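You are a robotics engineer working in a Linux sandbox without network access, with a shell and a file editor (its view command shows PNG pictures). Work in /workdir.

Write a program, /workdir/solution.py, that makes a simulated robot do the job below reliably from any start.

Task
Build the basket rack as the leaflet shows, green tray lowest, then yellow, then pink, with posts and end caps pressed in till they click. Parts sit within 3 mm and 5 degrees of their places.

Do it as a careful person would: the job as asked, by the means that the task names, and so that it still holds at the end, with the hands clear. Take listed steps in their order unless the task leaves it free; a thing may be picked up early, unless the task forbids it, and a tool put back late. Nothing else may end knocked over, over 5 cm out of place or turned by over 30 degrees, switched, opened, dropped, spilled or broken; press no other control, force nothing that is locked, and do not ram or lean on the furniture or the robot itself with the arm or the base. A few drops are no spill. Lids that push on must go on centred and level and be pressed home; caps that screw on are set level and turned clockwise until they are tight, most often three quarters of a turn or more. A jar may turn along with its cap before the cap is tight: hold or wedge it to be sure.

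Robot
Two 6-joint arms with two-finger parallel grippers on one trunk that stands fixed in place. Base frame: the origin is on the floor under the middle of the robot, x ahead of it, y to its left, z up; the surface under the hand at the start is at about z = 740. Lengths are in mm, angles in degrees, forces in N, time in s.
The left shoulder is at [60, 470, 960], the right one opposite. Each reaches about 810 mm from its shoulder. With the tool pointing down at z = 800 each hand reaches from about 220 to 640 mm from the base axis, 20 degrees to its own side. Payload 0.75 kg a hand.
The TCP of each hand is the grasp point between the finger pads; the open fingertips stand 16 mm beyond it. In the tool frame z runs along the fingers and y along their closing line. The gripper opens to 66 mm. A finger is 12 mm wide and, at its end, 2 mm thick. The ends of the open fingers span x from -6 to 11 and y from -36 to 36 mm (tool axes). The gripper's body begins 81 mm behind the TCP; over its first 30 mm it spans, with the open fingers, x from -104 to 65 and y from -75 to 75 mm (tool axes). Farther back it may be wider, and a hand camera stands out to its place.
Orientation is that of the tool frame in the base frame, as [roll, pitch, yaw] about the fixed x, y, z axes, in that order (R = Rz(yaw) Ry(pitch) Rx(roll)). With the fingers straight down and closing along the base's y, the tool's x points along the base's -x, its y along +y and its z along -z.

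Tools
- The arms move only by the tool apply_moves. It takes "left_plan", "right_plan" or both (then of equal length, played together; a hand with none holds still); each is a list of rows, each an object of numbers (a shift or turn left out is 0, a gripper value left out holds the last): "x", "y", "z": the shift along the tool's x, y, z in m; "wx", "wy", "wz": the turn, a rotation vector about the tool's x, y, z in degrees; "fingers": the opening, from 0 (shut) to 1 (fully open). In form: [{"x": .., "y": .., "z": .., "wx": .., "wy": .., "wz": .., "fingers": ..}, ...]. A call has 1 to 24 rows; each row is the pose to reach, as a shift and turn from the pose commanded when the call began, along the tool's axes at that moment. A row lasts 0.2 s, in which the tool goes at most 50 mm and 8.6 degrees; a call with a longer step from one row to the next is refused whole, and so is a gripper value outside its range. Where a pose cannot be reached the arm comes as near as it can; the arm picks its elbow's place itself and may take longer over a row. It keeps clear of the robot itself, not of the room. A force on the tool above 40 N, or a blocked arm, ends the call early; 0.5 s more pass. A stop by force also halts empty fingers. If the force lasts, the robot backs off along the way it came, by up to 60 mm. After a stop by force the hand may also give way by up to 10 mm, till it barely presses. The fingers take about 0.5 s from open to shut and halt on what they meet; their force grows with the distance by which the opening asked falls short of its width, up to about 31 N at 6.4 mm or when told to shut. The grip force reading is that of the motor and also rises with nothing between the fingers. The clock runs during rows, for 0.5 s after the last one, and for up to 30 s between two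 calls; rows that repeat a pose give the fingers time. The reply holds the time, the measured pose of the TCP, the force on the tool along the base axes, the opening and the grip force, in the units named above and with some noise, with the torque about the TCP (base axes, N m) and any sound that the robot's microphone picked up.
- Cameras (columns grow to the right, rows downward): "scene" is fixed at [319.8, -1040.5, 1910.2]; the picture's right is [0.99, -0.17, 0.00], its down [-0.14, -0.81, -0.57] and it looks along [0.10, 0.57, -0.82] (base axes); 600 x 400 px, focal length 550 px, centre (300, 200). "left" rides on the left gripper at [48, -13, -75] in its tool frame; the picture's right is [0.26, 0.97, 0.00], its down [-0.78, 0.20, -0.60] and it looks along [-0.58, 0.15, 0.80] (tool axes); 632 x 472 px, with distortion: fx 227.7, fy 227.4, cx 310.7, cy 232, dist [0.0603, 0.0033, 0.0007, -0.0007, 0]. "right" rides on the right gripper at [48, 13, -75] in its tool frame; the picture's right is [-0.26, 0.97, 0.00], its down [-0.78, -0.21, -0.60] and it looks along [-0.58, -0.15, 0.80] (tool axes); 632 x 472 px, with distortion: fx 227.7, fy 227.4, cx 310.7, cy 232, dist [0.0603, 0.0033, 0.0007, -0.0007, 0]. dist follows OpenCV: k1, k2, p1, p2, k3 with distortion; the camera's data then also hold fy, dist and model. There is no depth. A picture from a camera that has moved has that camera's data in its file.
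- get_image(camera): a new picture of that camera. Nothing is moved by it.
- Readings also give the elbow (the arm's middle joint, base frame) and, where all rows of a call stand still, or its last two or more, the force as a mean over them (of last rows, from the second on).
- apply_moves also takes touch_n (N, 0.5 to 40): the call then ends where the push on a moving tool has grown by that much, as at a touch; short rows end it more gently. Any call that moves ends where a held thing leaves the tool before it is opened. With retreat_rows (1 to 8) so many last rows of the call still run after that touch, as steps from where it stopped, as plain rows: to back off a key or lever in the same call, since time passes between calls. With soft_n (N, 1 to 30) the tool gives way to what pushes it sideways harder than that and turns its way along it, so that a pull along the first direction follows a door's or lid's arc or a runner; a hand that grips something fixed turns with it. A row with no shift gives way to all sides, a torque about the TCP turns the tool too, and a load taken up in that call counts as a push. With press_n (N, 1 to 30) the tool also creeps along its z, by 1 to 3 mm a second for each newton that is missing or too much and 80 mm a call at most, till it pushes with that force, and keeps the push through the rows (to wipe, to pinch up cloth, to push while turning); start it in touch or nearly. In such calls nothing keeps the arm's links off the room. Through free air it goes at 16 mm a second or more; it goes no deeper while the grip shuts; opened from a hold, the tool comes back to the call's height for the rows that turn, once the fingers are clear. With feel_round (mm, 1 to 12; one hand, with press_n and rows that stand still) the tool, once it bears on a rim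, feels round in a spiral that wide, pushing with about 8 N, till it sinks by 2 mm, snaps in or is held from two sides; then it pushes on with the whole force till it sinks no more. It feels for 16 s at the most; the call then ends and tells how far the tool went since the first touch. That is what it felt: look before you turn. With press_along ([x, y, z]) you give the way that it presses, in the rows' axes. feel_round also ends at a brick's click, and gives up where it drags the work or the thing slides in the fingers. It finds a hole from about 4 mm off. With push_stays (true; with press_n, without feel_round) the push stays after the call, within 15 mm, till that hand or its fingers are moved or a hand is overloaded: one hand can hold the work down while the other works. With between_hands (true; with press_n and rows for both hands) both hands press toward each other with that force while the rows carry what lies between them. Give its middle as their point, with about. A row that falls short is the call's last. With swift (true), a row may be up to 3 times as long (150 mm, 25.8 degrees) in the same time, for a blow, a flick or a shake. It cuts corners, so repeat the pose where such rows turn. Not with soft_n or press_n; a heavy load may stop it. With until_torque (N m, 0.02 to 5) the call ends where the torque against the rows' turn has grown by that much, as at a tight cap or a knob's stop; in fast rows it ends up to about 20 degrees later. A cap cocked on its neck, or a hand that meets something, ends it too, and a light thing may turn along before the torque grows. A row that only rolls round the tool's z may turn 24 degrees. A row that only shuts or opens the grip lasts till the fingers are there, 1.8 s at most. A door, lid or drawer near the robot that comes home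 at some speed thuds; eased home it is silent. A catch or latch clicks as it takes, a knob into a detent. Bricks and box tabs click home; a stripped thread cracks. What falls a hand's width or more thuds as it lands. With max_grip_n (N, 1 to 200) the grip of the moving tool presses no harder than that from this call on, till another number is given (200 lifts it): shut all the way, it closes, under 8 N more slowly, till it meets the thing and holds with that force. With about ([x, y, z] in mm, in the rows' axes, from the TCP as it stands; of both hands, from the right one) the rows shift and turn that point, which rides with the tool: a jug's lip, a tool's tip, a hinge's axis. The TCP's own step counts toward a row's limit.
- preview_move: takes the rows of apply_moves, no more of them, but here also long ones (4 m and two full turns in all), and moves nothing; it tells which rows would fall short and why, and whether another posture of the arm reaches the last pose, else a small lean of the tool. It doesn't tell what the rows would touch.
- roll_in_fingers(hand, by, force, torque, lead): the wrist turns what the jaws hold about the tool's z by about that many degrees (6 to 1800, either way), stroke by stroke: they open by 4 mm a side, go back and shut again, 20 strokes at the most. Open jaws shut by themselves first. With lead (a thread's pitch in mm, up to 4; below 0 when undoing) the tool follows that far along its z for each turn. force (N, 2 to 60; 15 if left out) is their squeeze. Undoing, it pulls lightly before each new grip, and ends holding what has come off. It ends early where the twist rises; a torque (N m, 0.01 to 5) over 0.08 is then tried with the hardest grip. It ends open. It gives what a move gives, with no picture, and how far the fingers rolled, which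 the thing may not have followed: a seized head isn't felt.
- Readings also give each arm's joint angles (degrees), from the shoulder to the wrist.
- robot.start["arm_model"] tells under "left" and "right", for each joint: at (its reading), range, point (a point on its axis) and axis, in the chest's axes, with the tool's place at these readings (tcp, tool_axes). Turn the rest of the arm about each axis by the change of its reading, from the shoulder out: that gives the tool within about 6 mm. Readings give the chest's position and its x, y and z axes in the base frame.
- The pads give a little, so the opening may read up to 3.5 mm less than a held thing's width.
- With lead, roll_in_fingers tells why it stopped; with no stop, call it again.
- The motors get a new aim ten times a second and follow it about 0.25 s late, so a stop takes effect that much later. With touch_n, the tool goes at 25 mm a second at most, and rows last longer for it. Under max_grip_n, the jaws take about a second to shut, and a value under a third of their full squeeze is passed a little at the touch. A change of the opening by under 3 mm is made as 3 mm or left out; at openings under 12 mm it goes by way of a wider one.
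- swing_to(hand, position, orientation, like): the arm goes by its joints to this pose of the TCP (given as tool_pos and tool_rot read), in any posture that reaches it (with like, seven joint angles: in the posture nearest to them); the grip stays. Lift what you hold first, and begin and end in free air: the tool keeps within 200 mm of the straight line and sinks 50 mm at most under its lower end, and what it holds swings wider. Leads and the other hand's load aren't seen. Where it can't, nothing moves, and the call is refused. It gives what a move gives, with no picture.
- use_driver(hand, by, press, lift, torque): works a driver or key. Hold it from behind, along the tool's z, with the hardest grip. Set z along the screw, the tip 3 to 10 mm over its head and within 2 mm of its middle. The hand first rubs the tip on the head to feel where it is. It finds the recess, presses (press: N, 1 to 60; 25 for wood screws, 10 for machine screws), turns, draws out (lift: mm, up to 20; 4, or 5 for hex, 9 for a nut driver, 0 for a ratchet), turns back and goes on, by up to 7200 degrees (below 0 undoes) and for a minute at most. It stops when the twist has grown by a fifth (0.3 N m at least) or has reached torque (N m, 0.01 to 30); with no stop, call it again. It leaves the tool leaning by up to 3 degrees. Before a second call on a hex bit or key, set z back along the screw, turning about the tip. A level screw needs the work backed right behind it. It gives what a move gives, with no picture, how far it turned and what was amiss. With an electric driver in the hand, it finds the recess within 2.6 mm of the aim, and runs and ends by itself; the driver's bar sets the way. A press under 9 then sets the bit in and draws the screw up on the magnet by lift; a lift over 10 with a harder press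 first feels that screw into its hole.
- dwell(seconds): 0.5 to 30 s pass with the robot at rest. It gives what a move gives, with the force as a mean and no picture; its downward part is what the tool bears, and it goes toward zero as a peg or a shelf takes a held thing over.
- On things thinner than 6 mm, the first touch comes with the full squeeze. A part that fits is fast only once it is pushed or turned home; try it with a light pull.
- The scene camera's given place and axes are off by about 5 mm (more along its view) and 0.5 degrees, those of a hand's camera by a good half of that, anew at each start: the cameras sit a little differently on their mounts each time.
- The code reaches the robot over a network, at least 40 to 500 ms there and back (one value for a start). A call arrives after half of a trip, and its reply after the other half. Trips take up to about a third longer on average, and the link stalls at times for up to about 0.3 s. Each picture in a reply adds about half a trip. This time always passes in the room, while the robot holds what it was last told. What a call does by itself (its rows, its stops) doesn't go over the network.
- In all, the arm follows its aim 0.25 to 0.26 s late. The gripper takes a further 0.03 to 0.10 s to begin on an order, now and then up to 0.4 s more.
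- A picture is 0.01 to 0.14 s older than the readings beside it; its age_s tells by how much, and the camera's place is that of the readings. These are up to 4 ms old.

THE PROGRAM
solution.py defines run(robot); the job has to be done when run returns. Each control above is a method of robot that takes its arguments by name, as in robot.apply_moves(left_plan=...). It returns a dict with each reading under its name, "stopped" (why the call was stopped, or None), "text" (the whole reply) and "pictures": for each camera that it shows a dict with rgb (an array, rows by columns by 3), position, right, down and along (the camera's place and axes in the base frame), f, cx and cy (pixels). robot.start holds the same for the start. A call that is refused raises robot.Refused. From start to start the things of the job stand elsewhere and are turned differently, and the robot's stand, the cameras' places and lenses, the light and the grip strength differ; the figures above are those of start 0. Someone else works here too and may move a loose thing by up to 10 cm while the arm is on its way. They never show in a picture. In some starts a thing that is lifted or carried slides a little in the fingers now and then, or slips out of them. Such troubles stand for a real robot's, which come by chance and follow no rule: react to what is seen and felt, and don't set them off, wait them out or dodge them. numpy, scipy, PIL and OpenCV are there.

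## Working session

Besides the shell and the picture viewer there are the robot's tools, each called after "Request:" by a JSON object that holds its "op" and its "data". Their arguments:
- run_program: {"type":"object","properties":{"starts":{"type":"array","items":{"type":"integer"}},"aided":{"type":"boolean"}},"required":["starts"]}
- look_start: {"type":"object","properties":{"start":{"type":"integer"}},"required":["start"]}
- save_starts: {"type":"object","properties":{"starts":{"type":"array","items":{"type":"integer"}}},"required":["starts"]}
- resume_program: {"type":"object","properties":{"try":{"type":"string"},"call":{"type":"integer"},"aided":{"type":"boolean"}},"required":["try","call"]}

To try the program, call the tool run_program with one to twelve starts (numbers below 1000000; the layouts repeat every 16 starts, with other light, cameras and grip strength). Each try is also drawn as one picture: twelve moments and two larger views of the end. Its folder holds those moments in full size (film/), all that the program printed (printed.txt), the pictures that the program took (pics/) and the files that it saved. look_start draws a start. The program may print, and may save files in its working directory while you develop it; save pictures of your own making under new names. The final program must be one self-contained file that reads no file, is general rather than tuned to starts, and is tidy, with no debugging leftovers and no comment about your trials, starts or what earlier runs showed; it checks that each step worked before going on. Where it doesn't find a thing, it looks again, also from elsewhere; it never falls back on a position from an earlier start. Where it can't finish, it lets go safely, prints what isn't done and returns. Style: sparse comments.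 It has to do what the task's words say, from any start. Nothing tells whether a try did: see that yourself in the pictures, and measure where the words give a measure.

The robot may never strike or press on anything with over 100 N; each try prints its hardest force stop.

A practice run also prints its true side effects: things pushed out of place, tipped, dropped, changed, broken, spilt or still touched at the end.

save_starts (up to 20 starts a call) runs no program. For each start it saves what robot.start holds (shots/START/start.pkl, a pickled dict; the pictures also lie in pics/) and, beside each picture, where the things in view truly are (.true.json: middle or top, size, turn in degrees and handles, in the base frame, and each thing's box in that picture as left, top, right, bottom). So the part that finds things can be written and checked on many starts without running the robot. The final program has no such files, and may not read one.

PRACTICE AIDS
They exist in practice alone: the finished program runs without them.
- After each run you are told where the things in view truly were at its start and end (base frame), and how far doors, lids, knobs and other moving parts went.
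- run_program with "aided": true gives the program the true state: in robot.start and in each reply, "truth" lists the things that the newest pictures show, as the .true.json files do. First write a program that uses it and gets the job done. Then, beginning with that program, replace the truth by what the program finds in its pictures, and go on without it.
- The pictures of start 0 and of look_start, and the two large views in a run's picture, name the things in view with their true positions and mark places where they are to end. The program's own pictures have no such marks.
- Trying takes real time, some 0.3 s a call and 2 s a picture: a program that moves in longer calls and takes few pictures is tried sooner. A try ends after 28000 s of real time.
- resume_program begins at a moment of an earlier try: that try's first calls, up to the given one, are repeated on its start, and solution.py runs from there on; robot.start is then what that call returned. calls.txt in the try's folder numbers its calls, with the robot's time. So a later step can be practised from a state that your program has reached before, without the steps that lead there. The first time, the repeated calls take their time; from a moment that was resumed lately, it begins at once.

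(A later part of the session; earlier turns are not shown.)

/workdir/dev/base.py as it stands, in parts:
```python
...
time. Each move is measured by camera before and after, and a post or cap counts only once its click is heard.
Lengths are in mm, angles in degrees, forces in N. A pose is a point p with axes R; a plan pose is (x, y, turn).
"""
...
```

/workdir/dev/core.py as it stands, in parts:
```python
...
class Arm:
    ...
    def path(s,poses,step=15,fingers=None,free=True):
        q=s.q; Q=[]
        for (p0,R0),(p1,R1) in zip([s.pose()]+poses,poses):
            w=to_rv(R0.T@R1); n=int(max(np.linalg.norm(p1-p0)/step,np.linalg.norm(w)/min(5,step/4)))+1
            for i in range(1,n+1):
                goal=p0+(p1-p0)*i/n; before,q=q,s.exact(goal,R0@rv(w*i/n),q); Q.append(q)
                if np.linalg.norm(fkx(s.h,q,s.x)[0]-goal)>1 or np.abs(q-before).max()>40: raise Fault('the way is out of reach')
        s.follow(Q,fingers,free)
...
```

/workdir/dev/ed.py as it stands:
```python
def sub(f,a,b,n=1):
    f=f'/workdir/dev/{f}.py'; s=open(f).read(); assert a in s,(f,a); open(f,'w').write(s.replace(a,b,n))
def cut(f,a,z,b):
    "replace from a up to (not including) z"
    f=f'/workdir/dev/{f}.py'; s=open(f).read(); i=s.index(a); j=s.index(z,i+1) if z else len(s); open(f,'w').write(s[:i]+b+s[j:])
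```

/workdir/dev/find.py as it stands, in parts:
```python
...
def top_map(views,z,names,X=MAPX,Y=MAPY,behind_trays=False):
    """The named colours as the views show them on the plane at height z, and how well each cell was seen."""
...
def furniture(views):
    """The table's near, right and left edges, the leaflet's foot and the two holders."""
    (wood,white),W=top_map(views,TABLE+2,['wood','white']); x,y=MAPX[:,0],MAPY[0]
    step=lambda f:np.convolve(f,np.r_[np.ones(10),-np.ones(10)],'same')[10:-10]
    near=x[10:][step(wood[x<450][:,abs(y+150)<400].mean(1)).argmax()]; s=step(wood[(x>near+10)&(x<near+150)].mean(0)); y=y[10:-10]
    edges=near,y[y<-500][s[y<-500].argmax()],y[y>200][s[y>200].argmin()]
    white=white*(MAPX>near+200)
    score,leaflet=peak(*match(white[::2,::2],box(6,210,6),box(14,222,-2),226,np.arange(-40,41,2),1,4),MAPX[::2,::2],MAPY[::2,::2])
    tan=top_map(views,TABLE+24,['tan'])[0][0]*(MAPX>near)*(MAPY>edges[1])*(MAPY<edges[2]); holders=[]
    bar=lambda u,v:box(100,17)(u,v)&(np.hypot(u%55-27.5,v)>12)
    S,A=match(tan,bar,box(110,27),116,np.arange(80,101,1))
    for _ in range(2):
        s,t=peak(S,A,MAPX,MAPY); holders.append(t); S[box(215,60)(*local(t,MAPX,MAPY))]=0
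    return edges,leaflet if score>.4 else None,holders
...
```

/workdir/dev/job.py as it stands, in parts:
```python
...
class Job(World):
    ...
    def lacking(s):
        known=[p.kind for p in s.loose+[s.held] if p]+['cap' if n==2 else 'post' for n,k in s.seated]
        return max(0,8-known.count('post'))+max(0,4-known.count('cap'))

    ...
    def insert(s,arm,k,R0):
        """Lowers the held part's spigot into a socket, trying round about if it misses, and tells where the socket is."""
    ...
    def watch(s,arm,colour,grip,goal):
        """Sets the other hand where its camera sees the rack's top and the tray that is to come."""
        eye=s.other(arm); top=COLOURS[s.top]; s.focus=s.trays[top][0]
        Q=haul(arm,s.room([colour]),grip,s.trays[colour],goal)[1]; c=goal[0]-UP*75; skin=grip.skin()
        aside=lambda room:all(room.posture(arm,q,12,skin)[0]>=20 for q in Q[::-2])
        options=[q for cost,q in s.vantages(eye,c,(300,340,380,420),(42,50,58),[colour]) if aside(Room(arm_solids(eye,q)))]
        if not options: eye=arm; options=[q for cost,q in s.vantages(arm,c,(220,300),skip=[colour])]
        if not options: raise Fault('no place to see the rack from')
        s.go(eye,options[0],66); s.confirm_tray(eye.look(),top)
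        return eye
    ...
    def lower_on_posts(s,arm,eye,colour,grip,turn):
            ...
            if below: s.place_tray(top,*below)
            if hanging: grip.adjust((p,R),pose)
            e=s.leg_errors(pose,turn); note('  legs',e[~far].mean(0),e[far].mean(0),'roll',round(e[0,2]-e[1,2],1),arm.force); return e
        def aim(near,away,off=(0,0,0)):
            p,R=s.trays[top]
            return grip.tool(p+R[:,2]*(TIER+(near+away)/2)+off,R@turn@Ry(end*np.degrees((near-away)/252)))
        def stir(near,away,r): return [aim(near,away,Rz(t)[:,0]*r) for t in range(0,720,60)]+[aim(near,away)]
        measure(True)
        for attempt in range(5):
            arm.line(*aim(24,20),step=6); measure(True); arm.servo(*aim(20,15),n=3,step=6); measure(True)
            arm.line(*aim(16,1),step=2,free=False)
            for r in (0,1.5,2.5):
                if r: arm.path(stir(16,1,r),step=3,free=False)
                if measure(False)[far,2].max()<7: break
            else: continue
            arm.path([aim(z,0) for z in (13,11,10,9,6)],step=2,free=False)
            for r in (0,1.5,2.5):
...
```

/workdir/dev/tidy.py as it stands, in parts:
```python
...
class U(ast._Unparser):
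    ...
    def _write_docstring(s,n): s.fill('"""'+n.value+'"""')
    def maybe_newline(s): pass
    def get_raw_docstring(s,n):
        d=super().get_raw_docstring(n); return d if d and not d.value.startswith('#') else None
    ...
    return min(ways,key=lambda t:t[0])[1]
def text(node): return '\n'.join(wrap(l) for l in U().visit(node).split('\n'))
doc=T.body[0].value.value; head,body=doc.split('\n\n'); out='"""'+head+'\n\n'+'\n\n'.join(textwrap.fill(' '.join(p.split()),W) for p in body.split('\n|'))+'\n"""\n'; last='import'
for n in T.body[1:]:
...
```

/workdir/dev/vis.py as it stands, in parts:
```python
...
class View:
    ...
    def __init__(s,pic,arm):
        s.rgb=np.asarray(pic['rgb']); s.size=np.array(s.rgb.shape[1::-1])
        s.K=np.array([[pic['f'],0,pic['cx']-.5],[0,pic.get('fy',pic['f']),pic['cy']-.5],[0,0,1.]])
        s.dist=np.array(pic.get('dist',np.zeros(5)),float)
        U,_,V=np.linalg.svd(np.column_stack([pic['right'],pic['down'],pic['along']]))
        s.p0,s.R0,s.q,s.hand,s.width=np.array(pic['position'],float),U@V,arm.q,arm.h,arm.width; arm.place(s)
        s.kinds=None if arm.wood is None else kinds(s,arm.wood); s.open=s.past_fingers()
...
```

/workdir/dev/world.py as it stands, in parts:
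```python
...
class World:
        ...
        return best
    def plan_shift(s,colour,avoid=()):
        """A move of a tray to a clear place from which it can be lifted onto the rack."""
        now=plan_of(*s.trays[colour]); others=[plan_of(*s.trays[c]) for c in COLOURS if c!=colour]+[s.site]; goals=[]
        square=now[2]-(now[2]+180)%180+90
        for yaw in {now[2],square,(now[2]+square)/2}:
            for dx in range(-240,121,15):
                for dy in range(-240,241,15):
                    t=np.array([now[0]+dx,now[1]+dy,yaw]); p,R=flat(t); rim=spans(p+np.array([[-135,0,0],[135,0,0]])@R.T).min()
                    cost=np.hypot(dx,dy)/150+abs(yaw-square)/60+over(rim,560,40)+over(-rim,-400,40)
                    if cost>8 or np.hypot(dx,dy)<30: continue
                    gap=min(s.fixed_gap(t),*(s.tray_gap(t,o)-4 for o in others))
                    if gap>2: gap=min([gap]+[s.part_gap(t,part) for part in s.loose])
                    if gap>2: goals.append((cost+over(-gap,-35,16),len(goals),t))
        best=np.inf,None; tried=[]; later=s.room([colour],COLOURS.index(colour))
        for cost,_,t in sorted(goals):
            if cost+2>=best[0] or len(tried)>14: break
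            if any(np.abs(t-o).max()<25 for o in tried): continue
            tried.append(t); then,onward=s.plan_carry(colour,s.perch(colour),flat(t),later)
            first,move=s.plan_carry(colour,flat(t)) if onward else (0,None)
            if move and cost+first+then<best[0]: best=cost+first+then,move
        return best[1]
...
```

```bash
cd /workdir; python3 - <<'Q'
import sys; sys.path.insert(0,'dev')
from ed import *
sub('find',"(wood,white),W=top_map(views,TABLE+2,['wood','white']);","wood,white=top_map(views,TABLE+2,['wood','white'])[0];")
sub('world',"def plan_shift(s,colour,avoid=()):","def plan_shift(s,colour):")
sub('job',"for n,k in s.seated]\n        return max(0,8","for n,_ in s.seated]\n        return max(0,8")
sub('job',"[q for cost,q in s.vantages","[q for _,q in s.vantages",2)
sub('job',"for attempt in range(5)","for _ in range(5)")
sub('tidy',"    def maybe_newline(s): pass\n","")
sub('tidy',"U().visit(node).split('\\n'))","U().visit(node).split('\\n') if l)")
sub('vis',"s.p0,s.R0,s.q,s.hand,s.width=np.array(pic['position'],float),U@V,arm.q,arm.h,arm.width;","s.p0,s.R0=np.array(pic['position'],float),U@V; s.q,s.hand,s.width=arm.q,arm.h,arm.width;")
sub('base',"Lengths are in mm, angles in degrees, forces in N. A pose is a point p with axes R; a plan pose is (x, y, turn).","|Lengths are in mm, angles in degrees, forces in N. A pose is a point p with axes R; a plan pose is (x, y, turn); q stands for an arm's six joint angles.")
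Q
python3 dev/tidy.py /workdir/dev/final.py; sed -n 1,420p dev/final.py
```

```text
unused furniture {'edges'}
unused route {'up'}
never read set()
2627 lines
"""Builds the basket rack: green tray, four posts, yellow tray, four posts, pink tray, four end caps.

Both hand cameras survey the table, and the trays' grids calibrate the arms. A planner then picks one move at
a time. Each move is measured by camera before and after, and a post or cap counts only once its click is
heard.

Lengths are in mm, angles in degrees, forces in N. A pose is a point p with axes R; a plan pose is (x, y,
turn); q stands for an arm's six joint angles.
"""
from contextlib import suppress
from itertools import product

import cv2
import numpy as np
from scipy.spatial import cKDTree
from scipy.spatial.transform import Rotation


class Fault(Exception):
    """A step did not go as planned."""


# ---- Geometry ----

UP = np.array([0, 0, 1.0])
DOWN = np.diag([-1.0, 1, -1])
TABLE = 740.0


def from_rpy(a):
    return Rotation.from_euler('xyz', a, degrees=True).as_matrix()


def to_rpy(R):
    return Rotation.from_matrix(R).as_euler('xyz', degrees=True)


def from_rotvec(v):
    return Rotation.from_rotvec(np.asarray(v, float), degrees=True).as_matrix()


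def to_rotvec(R):
    return Rotation.from_matrix(R).as_rotvec(degrees=True)


def Rz(a):
    cos, sin = np.cos(np.radians(a)), np.sin(np.radians(a))
    return np.array([[cos, -sin, 0], [sin, cos, 0], [0, 0, 1]])


def Ry(a):
    cos, sin = np.cos(np.radians(a)), np.sin(np.radians(a))
    return np.array([[cos, 0, sin], [0, 1, 0], [-sin, 0, cos]])


def tool_axes(az, lean=0, roll=0):
    """Axes of a tool that points down, leant outward along the bearing az."""
    return Rz(az) @ Ry(-lean) @ DOWN @ Rz(roll)


def unit(v):
    return np.asarray(v, float) / np.linalg.norm(v)


def ramp(x, a, b):
    return np.clip((x - a) / (b - a), 0, 1)


def basis(axis):
    e = unit(np.cross(axis, UP if abs(axis[2]) < 0.9 else [1.0, 0, 0]))
    return e, np.cross(axis, e)


def frame(axis):
    return np.column_stack([*basis(axis), axis])


def bearing(d):
    return np.degrees(np.arctan2(d[1], d[0]))


def flat(t, z=TABLE):
    return np.array([t[0], t[1], z]), Rz(t[2])


def plan_of(p, R):
    return np.array([p[0], p[1], bearing(R[:, 0])])


def local(t, X, Y):
    cos, sin = np.cos(np.radians(t[2])), np.sin(np.radians(t[2]))
    return (X - t[0]) * cos + (Y - t[1]) * sin, (Y - t[1]) * cos - (X - t[0]) * sin


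# ---- The arms ----

SHOULDER = {'left': np.array([60.0, 470, 960]), 'right': np.array([60.0, -470, 960])}
JOINT_SIGN = {'left': np.array([-1.0, 1, 1, -1, 1, -1]), 'right': np.ones(6)}
UPPER_ARM = np.hypot(300, 60)
UPPER_BEND = np.degrees(np.arctan2(60, 300))
FOREARM = 300.0
HAND = 200.0
REACH = 596
JOINT_MIN = np.array([-175, -104, 2, -175, -105, -175.0])
JOINT_MAX = np.array([175, 70, 178, 175, 126, 175.0])


def joints(reply, hand):
    return np.array(reply[hand + '_joint angles'], float)[[0, 1, 3, 4, 5, 6]] * JOINT_SIGN[hand]


def forward(hand, q):
    A = Rz(q[0])
    elbow = SHOULDER[hand] + A @ Ry(q[1] + UPPER_BEND)[:, 2] * UPPER_ARM
    B = A @ Ry(q[1] + q[2])
    R = B @ Rz(q[3]) @ Ry(q[4]) @ Rz(q[5])
    return elbow + B[:, 2] * FOREARM + R[:, 2] * HAND, R


def inverse(hand, p, R):
    """Joint angles, elbow up and wrist bent down, for a pose within reach."""
    wrist = p - R[:, 2] * HAND - SHOULDER[hand]
    d = np.linalg.norm(wrist)
    waist = bearing(wrist)
    pitch = np.degrees(np.arctan2(np.hypot(*wrist[:2]), wrist[2]))
    shoulder = (pitch - np.degrees(np.arccos((UPPER_ARM ** 2 + d * d - FOREARM ** 2) / (2 * UPPER_ARM * d)))
                - UPPER_BEND)
    elbow = (pitch + np.degrees(np.arccos((FOREARM ** 2 + d * d - UPPER_ARM ** 2) / (2 * FOREARM * d)))
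             - shoulder)
    M = (Rz(waist) @ Ry(shoulder + elbow)).T @ R
    bend = np.degrees(np.arccos(np.clip(M[2, 2], -1, 1)))
    return np.array([waist, shoulder, elbow, bearing(M[:, 2]), bend, bearing(M[2] * [-1, 1, 0])])


def jacobian(hand, q):
    A = Rz(q[0])
    elbow = SHOULDER[hand] + A @ Ry(q[1] + UPPER_BEND)[:, 2] * UPPER_ARM
    B = A @ Ry(q[1] + q[2])
    wrist = elbow + B[:, 2] * FOREARM
    C = B @ Rz(q[3])
    R = C @ Ry(q[4]) @ Rz(q[5])
    axes = np.array([UP, A[:, 1], A[:, 1], B[:, 2], C[:, 1], R[:, 2]])
    levers = wrist + R[:, 2] * HAND - [SHOULDER[hand], SHOULDER[hand], elbow, wrist, wrist, wrist]
    return np.vstack([np.cross(axes, levers).T / 1000, axes.T])


# ---- Pictures ----

FINGER = np.array([[x, y, z] for z, x0, x1, t in ((18.5, -3, 9, 3), (0, -8, 12, 11), (-20, -16, 19, 19),
                                                  (-40, -23, 24, 24), (-55, -29, 28, 27), (-68, -29, 28, 27))
                   for x in (x0, x1) for y in (-1, t)], float)
KINDS = 'green', 'yellow', 'pink', 'white', 'pale', 'tan', 'wood'


class View:
    """A hand camera's picture. p and R are the camera's calibrated pose; open marks the pixels that nothing
    hides."""

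    def __init__(self, pic, arm):
        self.rgb = np.asarray(pic['rgb'])
        self.size = np.array(self.rgb.shape[1::-1])
        self.K = np.array([[pic['f'], 0, pic['cx'] - 0.5], [0, pic.get('fy', pic['f']), pic['cy'] - 0.5],
                           [0, 0, 1.0]])
        self.dist = np.array(pic.get('dist', np.zeros(5)), float)
        U, _, V = np.linalg.svd(np.column_stack([pic['right'], pic['down'], pic['along']]))
        self.p_read, self.R_read = np.array(pic['position'], float), U @ V
        self.q, self.hand, self.width = arm.q, arm.hand, arm.width
        arm.place(self)
        self.kinds = None if arm.wood is None else classify(self, arm.wood)
        self.open = self.past_fingers()

    def past_fingers(self):
        mask = np.ones(self.rgb.shape[:2], np.uint8)
        p, R = self.tool
        for sign in (1, -1):
            u = self.proj((FINGER + [0, self.width / 2, 0]) * [1, sign, 1] @ R.T + p).clip(-3000, 3000)
            cv2.fillConvexPoly(mask, cv2.convexHull(u.astype(np.int32)), 0)
        return mask

    def hide(self, shape, origin, axis):
        """Leaves a round part out of what the picture is used for."""
        P = outline(shape, origin, axis, self.p)[0]
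        P = P[(P - self.p) @ self.R[:, 2] > 10]
        if len(P) > 2:
            hull = cv2.convexHull(self.proj(P).clip(-3000, 3000).round().astype(np.int32))
            cv2.fillConvexPoly(self.open, hull, 0)
            cv2.polylines(self.open, [hull], True, 0, 4)

    def shows(self, kind):
        return (self.kinds[..., KINDS.index(kind)] > 128) & (self.open > 0)

    def rays(self, px):
        n = cv2.undistortPointsIter(np.asarray(px, float).reshape(-1, 1, 2), self.K, self.dist, None, None,
                                    (3, 30, 1e-9)).reshape(-1, 2)
        return np.column_stack([n, np.ones(len(n))])

    def pix(self, c):
        """Pixels of points given in the camera's axes."""
        z = np.maximum(c[..., 2], 0.001)
        x = np.clip(c[..., 0] / z, -3, 3)
        y = np.clip(c[..., 1] / z, -3, 3)
        r = x * x + y * y
        k1, k2, p1, p2, k3 = self.dist
        g = 1 + r * (k1 + r * (k2 + r * k3))
        return np.stack([self.K[0, 0] * (x * g + 2 * p1 * x * y + p2 * (r + 2 * x * x)) + self.K[0, 2],
                         self.K[1, 1] * (y * g + p1 * (r + 2 * y * y) + 2 * p2 * x * y) + self.K[1, 2]], -1)

    def proj(self, P):
        return self.pix((P - self.p) @ self.R)


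def tones(rgb):
    L = np.log(rgb.astype(np.float32) + 4)
    return np.stack([L[..., 0] - L[..., 1], L[..., 1] - L[..., 2], L[..., 1]], -1)


def wood_tone(views):
    """The table's colour in one camera, which serves as its white balance."""
    T = np.vstack([tones(view.rgb[::4, ::4])[view.open[::4, ::4] > 0] for view in views])
    t = np.array([0.24, 0.36, 4.8])
    for r in (0.16, 0.1, 0.06):
        t = np.median(T[(np.hypot(*(T[:, :2] - t[:2]).T) < r) & (T[:, 2] > 4.2)], 0)
    return t.astype(np.float32)


def classify(view, wood):
    """How well each pixel matches each of KINDS, from 0 to 255."""
    red, green, light = np.moveaxis(tones(cv2.GaussianBlur(view.rgb, (0, 0), 0.7)) - wood, -1, 0)
    lit = ramp(light, -1.1, -0.8)
    gold = green - 0.7 * red
    mild = ramp(red, -0.42, -0.34) * lit
    pale = ramp(red, -0.07, -0.13) * ramp(green, 0.04, -0.03) * mild
    match = dict(green=ramp(red, -0.35, -0.48) * lit, yellow=ramp(red, -0.02, -0.08)
                 * ramp(gold, 0.16, 0.22) * mild, pink=ramp(red, -0.08, 0) * ramp(green, -0.15, -0.25) * lit,
                 white=pale * ramp(green, -0.04, -0.12) * ramp(light, -0.05, 0.25), pale=pale,
                 tan=ramp(gold, 0.02, 0.08) * ramp(gold, 0.28, 0.2) * ramp(red, -0.22, -0.17)
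                 * ramp(light, -0.1, 0.15), wood=ramp(red, -0.13, -0.07) * ramp(abs(green), 0.18, 0.12) * lit)
    return (np.stack([match[kind] for kind in KINDS], -1) * 255).astype(np.uint8)


# ---- A tray's pose, from the grid of holes in its floor ----

PITCH = np.array([13.9, 13.23])
GRID_Z = 9.0
SOLID, CUT, HOLE = range(3)
FLOOR_CHANNEL = {'green': np.array([-0.4, 1, 0]), 'yellow': np.array([0.8, 0.2, -0.2]),
                 'pink': np.array([0.7, -1, 1.3])}
HULL = np.array([[[-141, -89, 17], [141, 89, 27]], [[-128, -79, 6], [128, 79, 27]],
                 [[88, -89, -1], [141, 89, 45]], [[-141, -89, -1], [-88, 89, 45]]], float)
FLANGE = np.array([[u, s * 84, 26] for s in (-1, 1) for u in range(-80, 81, 8)]
                  + [[s * 135, w, 44] for s in (-1, 1) for w in range(-64, 65, 8)], float)


def cell_kind(ij):
    a, b = np.abs(ij + [0, 0.5]).T
    return np.where((a <= 8) & (b < 5) & ~((a == 0) & (b < 1)) & (a + b < 12),
                    np.where(a + b > 11, CUT, HOLE), SOLID)


def cell_xyz(ij):
    return np.column_stack([(ij + [0, 0.5]) * PITCH, np.full(len(ij), GRID_Z)])


def grid_holes(view, colour, p, R):
    """Holes in the floor of a tray at about this pose: their places and rays, and a half-millimetre map of
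    plain floor."""
    U, V = np.meshgrid(np.arange(-170, 170, 0.5), np.arange(-120, 120, 0.5))
    c = (np.stack([U, V, 0 * U + GRID_Z], -1) @ R.T + p - view.p) @ view.R
    px = view.pix(c).astype(np.float32)
    floor = cv2.remap(view.rgb.astype(np.float32) @ FLOOR_CHANNEL[colour].astype(np.float32), px[..., 0],
                      px[..., 1], cv2.INTER_CUBIC, borderValue=0)
    floor[c[..., 2] < 10] = 0
    floor = cv2.GaussianBlur(floor, (0, 0), 1)
    window = np.ones((23, 23), np.uint8)
    closed = cv2.morphologyEx(floor, cv2.MORPH_CLOSE, window)
    depth = (closed - floor) / np.maximum(closed, 25)
    deepest = cv2.dilate(depth, window)
    holes = (depth > 0.5 * deepest) & (deepest > 0.2) & (closed > 25)
    count, labels, stats, _ = cv2.connectedComponentsWithStats(holes.astype(np.uint8), connectivity=4)
    weight = np.clip(depth / np.maximum(deepest, 0.01) - 0.35, 0, 0.4)
    labels = cv2.dilate(labels.astype(np.float32), np.ones((3, 3), np.uint8)).astype(int)
    total, u, w = (np.bincount(labels.ravel(), (weight * M).ravel(), count) for M in (1, U, V))
    wide, high, area = stats[:, 2:].T
    ok = (area > 56) & (area < 360) & (wide < 25) & (high < 25) & (area > 0.5 * wide * high)
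    ok[0] = False
    uv = (np.column_stack([u, w]) / (total[:, None] + 1e-9))[ok]
    rays = (np.column_stack([uv, np.full(len(uv), GRID_Z)]) @ R.T + p - view.p) @ view.R
    return (uv, rays / rays[:, 2:],
            (depth < 0.1) & (floor > 0.55 * (np.median(closed[holes]) if holes.any() else 255)))


def lattice(uv):
    """The largest square lattice among the points, as a dict from cell to point number."""
    if len(uv) < 12:
        return {}
    tree = cKDTree(uv)
    pairs = tree.query_pairs(18, output_type='ndarray')
    d = uv[pairs[:, 1]] - uv[pairs[:, 0]]
    d = d[np.hypot(*d.T) > 10]
    if len(d) < 12:
        return {}
    turn = np.angle(np.exp(4j * np.arctan2(d[:, 1], d[:, 0])).sum(), deg=True) / 4
    best = {}
    seen = set()
    for seed in range(len(uv)):
        if seed in seen:
            continue
        cells = {(0, 0): seed}
        used = {seed}
        todo = [((0, 0), Rz(-turn)[:2, :2] * np.median(np.hypot(*d.T)))]
        while todo:
            cell, steps = todo.pop(0)
            for axis, sign in product((0, 1), (1, -1)):
                beside = cell[0] + sign * (axis == 0), cell[1] + sign * (axis == 1)
                if beside in cells:
                    continue
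                miss, k = tree.query(uv[cells[cell]] + sign * steps[axis])
                if miss < 2.6 and k not in used:
                    onward = steps.copy()
                    onward[axis] = 0.6 * steps[axis] + 0.4 * sign * (uv[k] - uv[cells[cell]])
                    cells[beside] = k
                    used.add(k)
                    todo.append((beside, onward))
        seen |= used
        best = max(best, cells, key=len)
    return best


def fit_pose(view, X, rays, p, R, level=None):
    """The pose that puts a tray's points X on the camera's rays; with level, the tray lies flat at about that
    height."""
    Rc, pc = view.R.T @ R, view.R.T @ (p - view.p)
    for _ in range(8):
        Y = X @ Rc.T
        c = Y + pc
        z = c[:, 2:]
        e = rays[:, :2] - c[:, :2] / z
        Jp = np.zeros((len(X), 2, 3))
        Jp[:, 0, 0] = Jp[:, 1, 1] = 1 / z[:, 0]
        Jp[:, :, 2] = -c[:, :2] / z ** 2
        J = np.concatenate([Jp, np.cross(Y[:, None, :], Jp)], 2)
        r = np.hypot(*e.T) * z[:, 0]
        w = z[:, 0] / np.sqrt(1 + (r / max(0.3, 2 * np.median(r))) ** 4)
        A, b = (J * w[:, None, None]).reshape(-1, 6), (e * w[:, None]).ravel()
        if level is not None:
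            A = np.vstack([A, np.r_[view.R[2], 0, 0, 0], np.c_[np.zeros((2, 3)), 200 * view.R[:2]]])
            b = np.r_[b, level - view.p[2] - view.R[2] @ pc, 200 * np.cross(view.R @ Rc[:, 2], UP)[:2]]
        x = np.linalg.lstsq(A, b, rcond=None)[0]
        pc = pc + x[:3]
        Rc = Rotation.from_rotvec(x[3:]).as_matrix() @ Rc
    return view.R @ pc + view.p, view.R @ Rc


def outline_misses(view, colour, p, R, shifts):
    """For each shift of a tray, how much of its colour lies outside it and how much bare table shows on its
    rim."""
    own = cv2.morphologyEx(view.shows(colour).astype(np.uint8), cv2.MORPH_OPEN, np.ones((3, 3))) > 0
    bare = view.shows('wood') & ~own
    px = np.argwhere(own[2::4, 2::4])[:, ::-1] * 4 + 2
    if len(px) == 0:
        return np.zeros(len(shifts))
    d = view.rays(px) @ view.R.T @ R
    d[np.abs(d) < 1e-9] = 1e-9
    eye = R.T @ (view.p - p)
    out = []
    far = (26 - eye[2]) / d[:, 2]
    area = np.clip(far, 0, 400) ** 2 * 16 / view.K[0, 0] ** 2
    close = (np.abs(eye + d * far[:, None])[:, :2] < [215, 160]).all(1)
    for shift in shifts:
        t = (HULL[:, :, None] - eye - shift) / d
        hit = (t.max(1).min(2) > np.maximum(t.min(1).max(2), 0)).any(0)
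        c = (FLANGE - eye - shift) @ R.T @ view.R
        u = np.round(view.pix(c)).astype(int)
        u = u[(c[:, 2] > 15) & ((u >= 0) & (u < view.size)).all(1)]
        out.append(area[~hit & close].sum() / 60 + 0.5 * bare[u[:, 1], u[:, 0]].sum())
    return np.array(out)


def find_grid(view, colour, p, R, sure=40, pivot=(0, 0, 0), level=None):
    """A tray near a pose whose point pivot is known to about sure mm. The margin tells how clearly no shift
    by whole cells fits better."""
    expected = p + R @ pivot
    uv, rays, _ = grid_holes(view, colour, p, R)
    cells = lattice(uv)
    if len(cells) < 12:
        return None
    ij, picked = np.array(list(cells)), list(cells.values())
    ij += np.round(np.mean(uv[picked] / PITCH - [0, 0.5] - ij, 0)).astype(int)
    p, R = fit_pose(view, cell_xyz(ij), rays[picked], p, R)
    uv, rays, plain = grid_holes(view, colour, p, R)
    ij = np.round(uv / PITCH - [0, 0.5]).astype(int)
    ok = np.hypot(*(uv - cell_xyz(ij)[:, :2]).T) < 1.5
    ij, rays = ij[ok], rays[ok]
    if len(ij) < 12:
        return None
    around = np.array(list(product(range(-11, 12), range(-8, 8))))
    c = np.round((cell_xyz(around)[:, :2] + [170, 120]) * 2).astype(int)
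    u = np.round(view.proj(cell_xyz(around) @ R.T + p)).astype(int).clip(0, view.size - 1)
    solid = around[plain[c[:, 1], c[:, 0]] & view.shows(colour)[u[:, 1], u[:, 0]]]
    slips = np.array(list(product(range(-5, 6), repeat=2)))
    shifts = np.column_stack([slips * PITCH, np.zeros(len(slips))])
    cost = np.array([3 * (cell_kind(ij + e) == SOLID).sum() + 0.5 * (cell_kind(solid + e) == HOLE).sum()
                     for e in slips])
    moved = np.linalg.norm(p + (pivot - shifts) @ R.T - expected, axis=1)
    cost += np.minimum((moved / sure) ** 2, 14 + (moved / 40) ** 2)
    few = np.argsort(cost)[:12]
    cost = cost[few] + outline_misses(view, colour, p, R, shifts[few])
    best = few[cost.argmin()]
    ij = ij + slips[best]
    ok = cell_kind(ij) == HOLE
    if ok.sum() < 12:
        return None
    p, R = fit_pose(view, cell_xyz(ij[ok]), rays[ok], p - R @ shifts[best], R, level)
    return dict(p=p, R=R, count=ok.sum(), margin=np.sort(cost)[1] - cost.min(), cost=cost.min())


def trusted(grid):
    return grid and grid['count'] > 45 and grid['margin'] > 5 and grid['cost'] < 40
```

```bash
cd /workdir; sed -n 2010,2627p dev/final.py
```

```text
        return view

    def look_round(self, c, n=3):
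        """Pictures of a place from a few well-spread points."""
        arms = [self.busy] if self.held else self.arms
        views = []
        c = np.array(c, float)
        options = [(cost + (arm is not self.busy) + 0.5 * self.dice.random(), arm, q) for arm in arms
                   for cost, q in self.vantages(arm, c, (220, 300, 160), (0, 15, 30, 42, 52))]
        while options and len(views) < n:
            crowd = lambda arm, q: sum(
                3 * ramp(np.linalg.norm(forward(arm.hand, q)[0] - view.tool[0]), 140, 0) for view in views)
            _, arm, q = options.pop(int(np.argmin([cost + crowd(arm, q) for cost, arm, q in options])))
            self.go(arm, q, None if self.held else 66)
            views.append(self.look(arm))
        return views

    def see_tray(self, view, colour, pose=None, sure=4, pivot=(0, 0, 0)):
        for part in self.fitted():
            if part.origin[2] > self.trays[COLOURS[self.top]][0][2]:
                view.hide(part.shape, part.origin, UP)
        n = COLOURS.index(colour)
        p, R = pose or self.trays[colour]
        grid = find_grid(view, colour, p, R, sure, pivot,
                         TABLE + n * TIER if n <= self.top and not pose else None)
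        if not grid:
            return None
        shift = np.linalg.norm(grid['p'] - p + (grid['R'] - R) @ pivot)
        if (trusted(grid) and shift < 2.5 * sure) or (grid['count'] > 24 and shift < 5 and grid['margin'] > 1
                                                      and grid['cost'] < 18):
            return grid['p'], grid['R']

    def confirm_tray(self, view, colour, sure=4):
        pose = self.see_tray(view, colour, sure=sure)
        if not pose:
            self.strayed.add(colour)
            raise Fault(f'the {colour} tray is not where it was')
        self.place_tray(colour, *pose)

    def update_trays(self, views):
        """Brings the trays in view up to date; the next one to go on the rack may be at any height."""
        for n, colour in list(enumerate(COLOURS))[self.top:]:
            heights = ([TABLE + n * TIER] if n == self.top else TABLE + np.arange(0, n * TIER + 30, 27.5)
                       if n == self.top + 1 else [TABLE])
            old = bearing(self.trays[colour][1][:, 0])
            found = []
            for (score, t), z in sorted(((rough_tray(views, colour, z), z) for z in heights),
                                        key=lambda t: -t[0][0])[:3]:
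                if score > 0.2 and not found:
                    t[2] = old + (t[2] - old + 90) % 180 - 90
                    found = [grid for grid in (find_grid(view, colour, *flat(t, z), 30) for view in views)
                             if trusted(grid)]
            if found:
                grid = max(found, key=lambda grid: grid['count'])
                self.place_tray(colour, grid['p'], grid['R'])
                self.strayed.discard(colour)
        self.check_stacked()

    def check_stacked(self):
        if self.top < 2 and not self.vacant():
            p, R = self.trays[COLOURS[self.top + 1]]
            below = flat(self.rack, TABLE + (self.top + 1) * TIER)
            e = (p + FEET @ R.T)[:, None] - (below[0] + FEET @ below[1].T)
            self.top += bool((np.abs(e) < [7, 7, 4.5]).all(2).any(1).all())

    def rescan(self, c):
        c = np.r_[c[:2], max([TABLE] + [p[2] + 44
                                        for p, R in self.trays.values() if rect_gap(plan_of(p, R), c) < 25])]
        views = self.look_round(c)
        if views:
            self.update_trays(views)
            self.update_parts(views, c)

    def search_table(self, everywhere=False):
        near, right, left = self.edges
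        spots = [np.array([near + x, y, TABLE]) for x in (100, 290, 470)
                 for y in np.linspace(right + 120, left - 120, 5)]
        p, R = flat(self.rack)
        ring = [(-185, 0), (185, 0), (-85, 135), (85, 135), (-85, -135), (85, -135), (0, 0)]
        spots = [c for c in spots if rect_gap(self.rack, c) > 70] + [p + R @ [u, v, 0] for u, v in ring]
        beside = [self.trays[colour][0] + Rz(t)[:, 0] * 100 for colour in self.strayed
                  for t in (180, 60, 300, 120, 240, 0)]
        for c in beside + sorted(spots, key=lambda c: np.hypot(*(c - self.focus)[:2])):
            if everywhere or self.strayed or self.lacking() > self.lost:
                self.rescan(c)
        self.lost = self.lacking()

    def lacking(self):
        known = [p.kind for p in self.loose + [self.held] if p] + ['cap' if n == 2 else 'post'
                                                                   for n, _ in self.seated]
        return max(0, 8 - known.count('post')) + max(0, 4 - known.count('cap'))

    def recheck(self, part, views):
        fit = part.refit(views, (3, 3, 1.5), 3, (12, 8, 5, 3, 2))
        if part.kind == 'post' and abs(part.axis[2]) < 0.7:
            fit = fit.settle(views, trust=0.1)
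            if fit.good < 0.7:
                fit = max(fit, part.settle(views, True, 0.1), key=lambda p: p.good)
        if part.kind == 'cap' and len(views) > 1 and (fit.good < 0.72 or fit.axis[2] < 0.9):
            fit = fit.tumble(views, 0.08)
        if (min(fit.good, fit.refit(views[-1:], (1, 1, 1), 1, (3, 2)).good + 0.1)
                < (0.58 if part.kind == 'cap' and len(views) > 1 else 0.4 - 0.1 * (part.kind == 'cap'))):
            raise Fault('the part is not where it was')
        fit = fit.level()
        same = fit.axis @ part.axis > 0.97 and np.linalg.norm(fit.centre - part.centre) < 8
        part.origin, part.axis = fit.origin, fit.axis
        return same

    def take(self, arm, part, grip):
        self.focus = part.centre
        self.intent = arm, grip_pose(part, grip)
        self.go(arm, grip['posture'], grip['opening'])
        views = [arm.look()]
        if not self.recheck(part, views):
            return False
        p, R = grip_pose(part, grip)
        arm.line(way_in(grip, p, R)[1], R)
        views.append(arm.look())
        if not self.recheck(part, views):
            return False
        for other in self.loose:
            if other is not part and np.linalg.norm(other.centre - part.centre) < 90:
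                fit = other.refit(views, (2, 2, 1), 2)
                if fit.good > 0.45:
                    other.origin, other.axis = fit.origin, fit.axis
        found = try_grip(arm, self.room([part]), part, grip, grip['variants'])
        if not found:
            return False
        grip = found[1]
        p, R = grip_pose(part, grip)
        pre = way_in(grip, p, R)[1]
        arm.servo(p + (pre - p) * 0.45, R, n=2, fingers=grip['opening'] / 66)
        e = arm.servo(p, R, step=6)
        if np.linalg.norm(e) > 4.5:
            raise Fault('the fingers did not reach the part')
        arm.grip(0)
        if not 16 < arm.width < 24:
            raise Fault('the grip missed')
        self.held = held_as(part, grip)
        self.loose.remove(part)
        arm.line(arm.pose()[0] + UP * 45, R, step=10, free=False)
        return True

    def check_held(self, arm, view):
        held = self.held
        cams = [(view, *arm.eye())]
        pivot = -held.origin @ held.axis
        c = held.origin + pivot * held.axis
        side = np.cross(held.axis, [0, 1, 0])
        if arm.width < 14:
            raise Fault('the part has left the fingers')
        if held.vague:
            return
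        fit = lambda o, a: fit_round(held.shape, o, a, cams, (2, 0.7, 2), 3, pivot, bias=0.15)
        worth = lambda f: f['good'] + 0.5 * f['ends']
        best = fit(held.origin, held.axis)
        if worth(best) < (1.15 if held.kind == 'post' else 0.9):
            starts = [(c + held.axis * d + side * e - from_rotvec([0, t, 0]) @ held.axis * pivot,
                       from_rotvec([0, t, 0]) @ held.axis)
                      for d in (0, -5, 5, -11, 11) for e in (0, -4, 4) for t in (0, -10, 10)]
            best = max([best] + [fit(*t) for t in starts], key=lambda f: worth(f) - 0.05 * (f is not best))
            if held.kind == 'post':
                back = max((fit(best['origin'] + best['axis'] * (held.long + d), -best['axis'])
                            for d in (0, 7, -7)), key=worth)
                if worth(back) > worth(best) + 0.15:
                    best = back
        held.good = best['good'] * (best['axis'] @ held.axis > 0.9)
        if held.kind == 'cap':
            # A poor outline says little about the distance from the camera.
            sight = unit(held.centre - arm.eye()[0])
            best['origin'] -= sight * ((best['origin'] - held.origin) @ sight) * ramp(best['good'], 0.9, 0.65)
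        if best['good'] > 0.3:
            held.origin, held.axis = best['origin'], best['axis']

    def find_socket(self, view, hole):
        fit = fit_round(RING, hole, UP, [(view, view.p, view.R)], (2, 2, 0.4), 0.01, reach=(6, 4, 3, 2))
        return fit['count'] > 11, fit['origin'] if fit['good'] > 0.4 and fit['count'] > 11 else None

    def press(self, arm, most, sink):
        """Pushes straight down, harder and harder, till a snap is heard."""
        q0 = arm.command
        p0 = arm.pose()[0]
        snaps = self.bot.snaps
        with suppress(Fault):
            for force in range(4, most + 1, 4):
                arm.lean([-UP * force] * 2, q0)
                if self.bot.snaps > snaps or np.linalg.norm(arm.pose()[0] - p0) > sink:
                    break
            arm.lean([-UP * f for f in (force / 2 + 2, 4, 4)], q0)

    def rub(self, arm):
        """Leans on a held part that stands on its socket's rim and stirs it, so that its chamfer can draw it
        in."""
        side = 3 if self.held.kind == 'cap' else 1.5
        arm.lean([-UP * 3] + [Rz(t)[:, 0] * side - UP * 6 for t in range(0, 720, 60)] + [-UP * 6, -UP * 2],
                 arm.command)

    def seat(self, arm, sockets):
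        """Takes the held part to one of the sockets and presses it home."""
        colour = COLOURS[self.top]
        plan = self.plan_socket(arm, self.held, sockets, self.room())[1]
        if not plan:
            return self.lay(arm, self.other(arm))
        centre = self.trays[colour][0] + UP * GRID_Z
        self.focus = centre
        options = self.vantages(arm, centre, (200, 250), (0, 15, 30, 42))
        if options:
            self.go(arm, min(options, key=lambda t: t[0] + np.abs(t[1] - plan[2]).sum() / 100)[1])
        view = self.look(arm)
        if options:
            self.confirm_tray(view, colour)
        plan = self.plan_socket(arm, self.held, sockets, self.room())[1]
        if not plan or self.held.good < 0.58:
            return self.lay(arm, self.other(arm))
        k, R, q = plan
        self.intent = arm, (self.socket(k) - R @ self.held.origin, R)
        self.go(arm, q)
        snaps = self.bot.snaps
        hole = self.insert(arm, k, R)
        if self.bot.snaps == snaps:
            self.press(arm, 28, 5)
        p, R = arm.pose()
        self.held = None
        arm.grip(32)
        arm.line(p - R[:, 2] * 38 + UP * 8, R, step=10, free=False)
        for _ in range(3):
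            if self.bot.snaps == snaps:
                self.press_home(arm, self.standing(arm, hole), R)
        if self.bot.snaps == snaps:
            self.loose.append(self.standing(arm, hole))
            raise Fault('the part does not click')
        self.seated.add((self.top, k))

    def insert(self, arm, k, R0):
        """Lowers the held part's spigot into a socket, trying round about if it misses, and tells where the
        socket is."""
        colour = COLOURS[self.top]
        held = self.held
        hole = self.socket(k)
        back = -unit(R0[:, 2] * [1, 1, 0] + 1e-9)

        def aim(dz, off=0):
            R = from_rotvec(np.degrees(np.cross(R0 @ held.axis, UP))) @ R0
            return hole + UP * dz + off - R @ held.origin, R

        def error():
            p, R = arm.pose()
            return p + R @ held.origin - hole

        def measure():
            nonlocal hole
            view = self.look(arm)
            pose = self.see_tray(view, colour)
            if held.good < 0.45:
                raise Fault('the part has shifted in the fingers')
            if pose:
                self.place_tray(colour, *pose)
            shown, ring = self.find_socket(view, self.socket(k))
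            if shown and not pose and ring is None:
                raise Fault('the socket is not where it was')
            hole = self.socket(k) if ring is None else ring
            return shown or pose

        arm.line(*aim(30))
        arm.line(*aim(13), step=8)
        measure()
        for n, off in enumerate([0, back] + [2.3 * Rz(t) @ back for t in (0, 180, 60, 240, 300, 120)]):
            arm.line(*aim(5, off), step=6)
            if not measure() and n > 1:
                break
            arm.servo(*aim(4, off), tol=np.array([0.9, 0.9, 2]), n=3)
            arm.path([aim(dz, off) for dz in (1, -0.5, -1.5, -2.5, -5.5)], step=1.5, free=False)
            if -2.8 <= error()[2] < 2.5:
                self.rub(arm)
            if error()[2] < -2.8:
                return hole
            arm.line(*aim(6), step=4, free=False)
        raise Fault('the part does not enter the socket')

    def standing(self, arm, hole):
        view = arm.look()
        shape = Part(self.kind, hole, UP).shape
        fit = fit_round(shape, hole - UP * 6, UP, [(view, view.p, view.R)], (0.7, 0.7, 1.5), 3,
                        floor=hole[2] + 1)
        if fit['good'] < 0.3:
            raise Fault('the part has left its socket')
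        return Part(self.kind, fit['origin'], fit['axis'])

    def press_home(self, arm, part, R):
        """Presses a part that stands in its socket on its top, with shut fingers."""
        corner = TIPS[(TIPS @ R[2]).argmin()]
        depth = 5 if part.kind == 'post' else 0
        back = arm.pose()[0]
        p = part.origin + part.axis * part.long + unit(R[:, 2] * [1, 1, 0]) * depth * 0.5 - R @ corner
        above = np.r_[back[:2], p[2] + 14]
        arm.line(above, R)
        arm.grip(0)
        arm.servo(p + UP * 8, R, tol=1, n=3)
        arm.servo(p + UP * 2, R, n=2, step=4)
        arm.line(p - UP * (depth + 1.5), R, step=2, free=False)
        self.press(arm, 32, 8)
        arm.line(p + UP * 14, R, step=6, free=False)
        arm.line(above, R)
        arm.grip(32)
        arm.line(back, R)

    def fetch(self, arm, part, grip, k):
        if self.take(arm, part, grip):
            self.seat(arm, [k])

    def relay(self, arm, part, grip, taker):
        if self.take(arm, part, grip):
            self.lay(arm, taker)

    def nudge(self, arm, part, way, R):
        self.focus = part.centre
        arm.mishaps.append((way[2], R))
        self.go(arm, arm.solve(way[0], R), 0)
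        if self.recheck(part, [arm.look()]):
            arm.servo(way[1] + part.centre - self.focus, R, n=2)
            arm.servo(way[2] + part.centre - self.focus, R, step=6, n=2)
            arm.line(way[3], R, step=6, free=False)
            arm.line(way[4], R, step=10)
            self.rescan(part.centre + (way[3] - way[2]) * 0.8)

    def lay(self, arm, taker):
        self.look(arm)
        plan = next(filter(None, (self.plan_lay(arm, self.held, to)[1] for to in (taker, arm, None))), None)
        if not plan:
            raise Fault('no place to lay the part')
        p, R, part = plan
        self.focus = part.centre
        self.intent = arm, (p, R)
        self.go(arm, arm.solve(p + UP * 60, R))
        self.look(arm)
        R = from_rotvec(np.degrees(np.cross(R @ self.held.axis, part.axis))) @ R
        p = part.origin - R @ self.held.origin
        p[2] = max(p[2] + 0.3, TABLE + 1.5 - (jaws(21) @ R[2]).min())
        arm.line(p + UP * 10, R)
        arm.servo(p, R, step=4, n=2)
        self.held = None
        self.loose.append(part)
        arm.grip(32)
        arm.line(p + UP * 60, R, step=10)
        self.recheck(part, [arm.look()])

    def take_tray(self, colour, arm, grip, goal):
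        stacking = goal[0][2] > TABLE + 50
        eye = None
        self.intent = arm, grip.tool(*self.trays[colour])
        if stacking:
            eye = self.watch(arm, colour, grip, goal)
            turn = Rz(180 * (goal[1][:, 0] @ self.trays[COLOURS[self.top]][1][:, 0] < 0))
            p, R = self.trays[COLOURS[self.top]]
            goal = flat(plan_of(p, R @ turn), p[2] + TIER + 32)
        self.focus = self.trays[colour][0]
        way, R = rim_way(grip, self.trays[colour])
        self.busy = arm
        (self.travel if stacking else self.go)(arm, arm.solve(way[3], R), grip.opening)
        for k in (2, 1):
            self.confirm_tray(arm.look(), colour)
            way, R = rim_way(grip, self.trays[colour])
            arm.servo(way[k], R, tol=1.5, n=2)
        arm.servo(way[0], R, tol=1, step=7, n=3)
        arm.grip(0)
        if not 3 < arm.width < (19 if grip.drag else 15):
            raise Fault('the grip missed the rim')
        self.rest = self.trays[colour]
        self.carried = colour, grip, arm.bias
        if grip.drag:
            arm.follow(self.plan_haul(arm, colour, grip, self.rest, goal), free=False)
        elif stacking:
            self.carry(arm, colour, grip, goal)
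            self.lower_on_posts(arm, eye, colour, grip, turn)
        else:
            self.carry(arm, colour, grip, (goal[0] + UP * 20, goal[1]))
            self.set_down(arm, grip, goal)
        self.let_go(arm)
        self.confirm_tray((eye or arm).look(), colour, 15 if grip.drag else 6)
        if stacking:
            self.check_stacked()
            if COLOURS[self.top] != colour:
                raise Fault('the tray does not sit on the posts')

    def set_down(self, arm, grip, goal):
        arm.line(*grip.tool(goal[0] + UP * 8, goal[1]), step=6)
        arm.line(*grip.tool(*goal), step=4, free=False)

    def put_back(self, arm):
        """Takes the tray back to where it lay, as high as may be, since its far end may hang low."""
        colour, grip, _ = self.carried
        p, R = grip.tray(*arm.pose())
        now = flat(plan_of(p, R), p[2])
        lifts = (120, 80, 45, 10) if np.hypot(*(p - self.rest[0])[:2]) > 25 else (4,)
        arm.follow(self.plan_haul(arm, colour, grip, now, (self.rest[0] + UP * 20, self.rest[1]), lifts),
                   free=False)
        self.set_down(arm, grip, self.rest)

    def let_go(self, arm):
        colour, grip, arm.bias = self.carried
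        pose = grip.tray(*arm.pose())
        self.carried = None
        if arm.width < 3 and not grip.drag and self.tray_gap(self.rack, plan_of(*pose)) > 0:
            pose = flat(plan_of(*pose))
        self.place_tray(colour, *pose)
        self.focus = pose[0]
        arm.grip(grip.opening)
        p, R = arm.pose()
        arm.line(p - R[:, 2] * 48, R, step=8)
        arm.line(p - R[:, 2] * 48 + UP * 35, R)

    def plan_haul(self, arm, colour, grip, *course):
        postures = haul(arm, self.room([colour], extra=self.other_solids(arm)), grip, *course)[1]
        if postures is None:
            raise Fault('no clear way for the tray')
        return [arm.exact(*arm.nominal(q), q, 2) for q in postures[1:]]

    def check_carried(self, arm, colour, grip):
        view = arm.look()
        p, R = grip.tray(*view.tool)
        c = p + R @ grip.pivot
        for droop in (0, 8, 16, 24):
            Rd = R @ from_rotvec([0, -droop * np.sign(grip.pivot[0]), 0])
            pose = self.see_tray(view, colour, (c - Rd @ grip.pivot, Rd), 4, grip.pivot)
            if pose:
                return grip.adjust(view.tool, pose)
        raise Fault('the tray is not in the hand')

    def carry(self, arm, colour, grip, goal):
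        """Lifts the gripped tray and takes it to the goal in stages, looking between them that it still sits
        well in the fingers."""
        arm.gain = 0.6
        self.rest = flat(plan_of(*self.rest), self.rest[0][2])
        p, R = grip.tool(*self.rest)
        arm.line(p + UP * 30, R, step=6)
        self.check_carried(arm, colour, grip)
        postures = self.plan_haul(arm, colour, grip, (self.rest[0] + UP * 30, self.rest[1]), goal)
        for stage in np.array_split(postures, len(postures) // 7 + 1):
            arm.follow(stage)
            self.check_carried(arm, colour, grip)

    def watch(self, arm, colour, grip, goal):
        """Sets the other hand where its camera sees the rack's top and the tray that is to come."""
        eye = self.other(arm)
        top = COLOURS[self.top]
        self.focus = self.trays[top][0]
        postures = haul(arm, self.room([colour]), grip, self.trays[colour], goal)[1]
        c = goal[0] - UP * 75
        skin = grip.skin()
        aside = lambda room: all(room.posture(arm, q, 12, skin)[0] >= 20 for q in postures[::-2])
        options = [q for _, q in self.vantages(eye, c, (300, 340, 380, 420), (42, 50, 58), [colour])
                   if aside(Room(arm_solids(eye, q)))]
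        if not options:
            eye = arm
            options = [q for _, q in self.vantages(arm, c, (220, 300), skip=[colour])]
        if not options:
            raise Fault('no place to see the rack from')
        self.go(eye, options[0], 66)
        self.confirm_tray(eye.look(), top)
        return eye

    def leg_errors(self, pose, turn):
        p, R = self.trays[COLOURS[self.top]]
        return pose[0] + FEET @ pose[1].T - p - (FEET + UP * TIER) @ (R @ turn).T

    def lower_on_posts(self, arm, eye, colour, grip, turn):
        """The far legs go in first: the grip lets that end ride on the posts under the tray's own weight till
        it drops in."""
        top = COLOURS[self.top]
        end = -np.sign(grip.pivot[0])
        far = FEET[:, 0] * end > 0

        def measure(hanging):
            view = eye.look()
            p, R = arm.pose()
            below = self.see_tray(view, top)
            pose = self.see_tray(view, colour, grip.tray(p, R),
                                 7) or self.see_tray(arm.look(), colour, grip.tray(p, R), 6, grip.pivot)
            if not pose:
                raise Fault('the tray is not in the hand')
            if below:
                self.place_tray(top, *below)
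            if hanging:
                grip.adjust((p, R), pose)
            e = self.leg_errors(pose, turn)
            return e

        def aim(near, away, off=(0, 0, 0)):
            p, R = self.trays[top]
            return grip.tool(p + R[:, 2] * (TIER + (near + away) / 2) + off,
                             R @ turn @ Ry(end * np.degrees((near - away) / 252)))

        def stir(near, away, r):
            return [aim(near, away, Rz(t)[:, 0] * r) for t in range(0, 720, 60)] + [aim(near, away)]

        measure(True)
        for _ in range(5):
            arm.line(*aim(24, 20), step=6)
            measure(True)
            arm.servo(*aim(20, 15), n=3, step=6)
            measure(True)
            arm.line(*aim(16, 1), step=2, free=False)
            for r in (0, 1.5, 2.5):
                if r:
                    arm.path(stir(16, 1, r), step=3, free=False)
                if measure(False)[far, 2].max() < 7:
                    break
            else:
                continue
            arm.path([aim(z, 0) for z in (13, 11, 10, 9, 6)], step=2, free=False)
            for r in (0, 1.5, 2.5):
                if r:
                    arm.path(stir(7, 0, r) + [aim(6, 0)], step=3, free=False)
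                if measure(False)[:, 2].max() < 8.7:
                    break
            else:
                continue
            arm.line(*aim(-1, -1), step=2, free=False)
            if measure(False)[:, 2].max() < 5:
                return
        raise Fault('the legs do not enter the posts')

    def back_off(self):
        """After a fault: frees the hand, unless it still holds a post or cap, and raises it."""
        arm = self.busy
        if self.intent:
            self.intent[0].mishaps.append(self.intent[1])
            self.intent = None
        if self.held and arm.width < 14:
            self.held = None
            self.focus = np.r_[arm.pose()[0][:2], TABLE]
        if self.carried:
            self.strayed.add(self.carried[0])
            if arm.width > 3 and not self.carried[1].drag:
                with suppress(Fault):
                    self.put_back(arm)
            return self.let_go(arm)
        if not self.held:
            arm.grip(max(arm.width, 30))
        p, R = arm.pose()
        for step in (UP * 45, UP * 30 - R[:, 2] * 25, -R[:, 2] * 30):
            if arm.solve(p + step, R) is not None:
                return arm.line(p + step, R, step=10)

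    def step(self):
        """Makes one move, or tells that there is none."""
        self.search_table()
        self.retry = self.held is not None and not self.retry
        if self.held:
            if self.retry and self.held.kind == self.kind:
                self.seat(self.busy, [k for k in self.far_first() if not self.lodger(k)])
            else:
                self.lay(self.busy, self.busy)
            return True
        move = not self.strayed and self.next_move()
        if move:
            getattr(self, move[0])(*move[1:])
        return bool(move)

    def build(self):
        troubled = searched = False
        for _ in range(70):
            try:
                if troubled:
                    troubled = False
                    self.back_off()
                    if self.focus is not None:
                        self.rescan(self.focus)
                if self.focus is None:
                    self.survey()
                if len(self.seated) == 12:
                    return
                if self.step():
                    searched = False
                elif searched:
                    return
                else:
                    searched = True
                    self.search_table(True)
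            except (Fault, ValueError) as fault:
                print(f'Trouble: {fault}')
                troubled = True

    def finish(self):
        """Puts down whatever a hand still holds and takes both hands clear."""
        for _ in range(3):
            with suppress(Fault):
                if self.held or self.carried:
                    self.back_off()
                if self.held:
                    self.lay(self.busy, None)
        for arm in self.arms:
            with suppress(Fault):
                self.park(arm)

    def undone(self):
        left = []
        for n, colour in enumerate(COLOURS):
            missing = sum((n, k) not in self.seated for k in range(4))
            if n > self.top:
                left.append(f'the {colour} tray is not on the rack')
            if missing:
                left.append(f"the {colour} tray lacks {missing} {('end cap' if n == 2 else 'post')}(s)")
        if self.bot.snaps < len(self.seated):
            left.append('a part that had clicked has come loose again')
        return left


def run(robot):
    job = Job(robot)
    try:
        job.build()
    finally:
        job.finish()
        left = job.undone()
        print('Not done: ' + '; '.join(left) + '.' if left
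              else 'The rack is built: all posts and end caps have clicked.')
```

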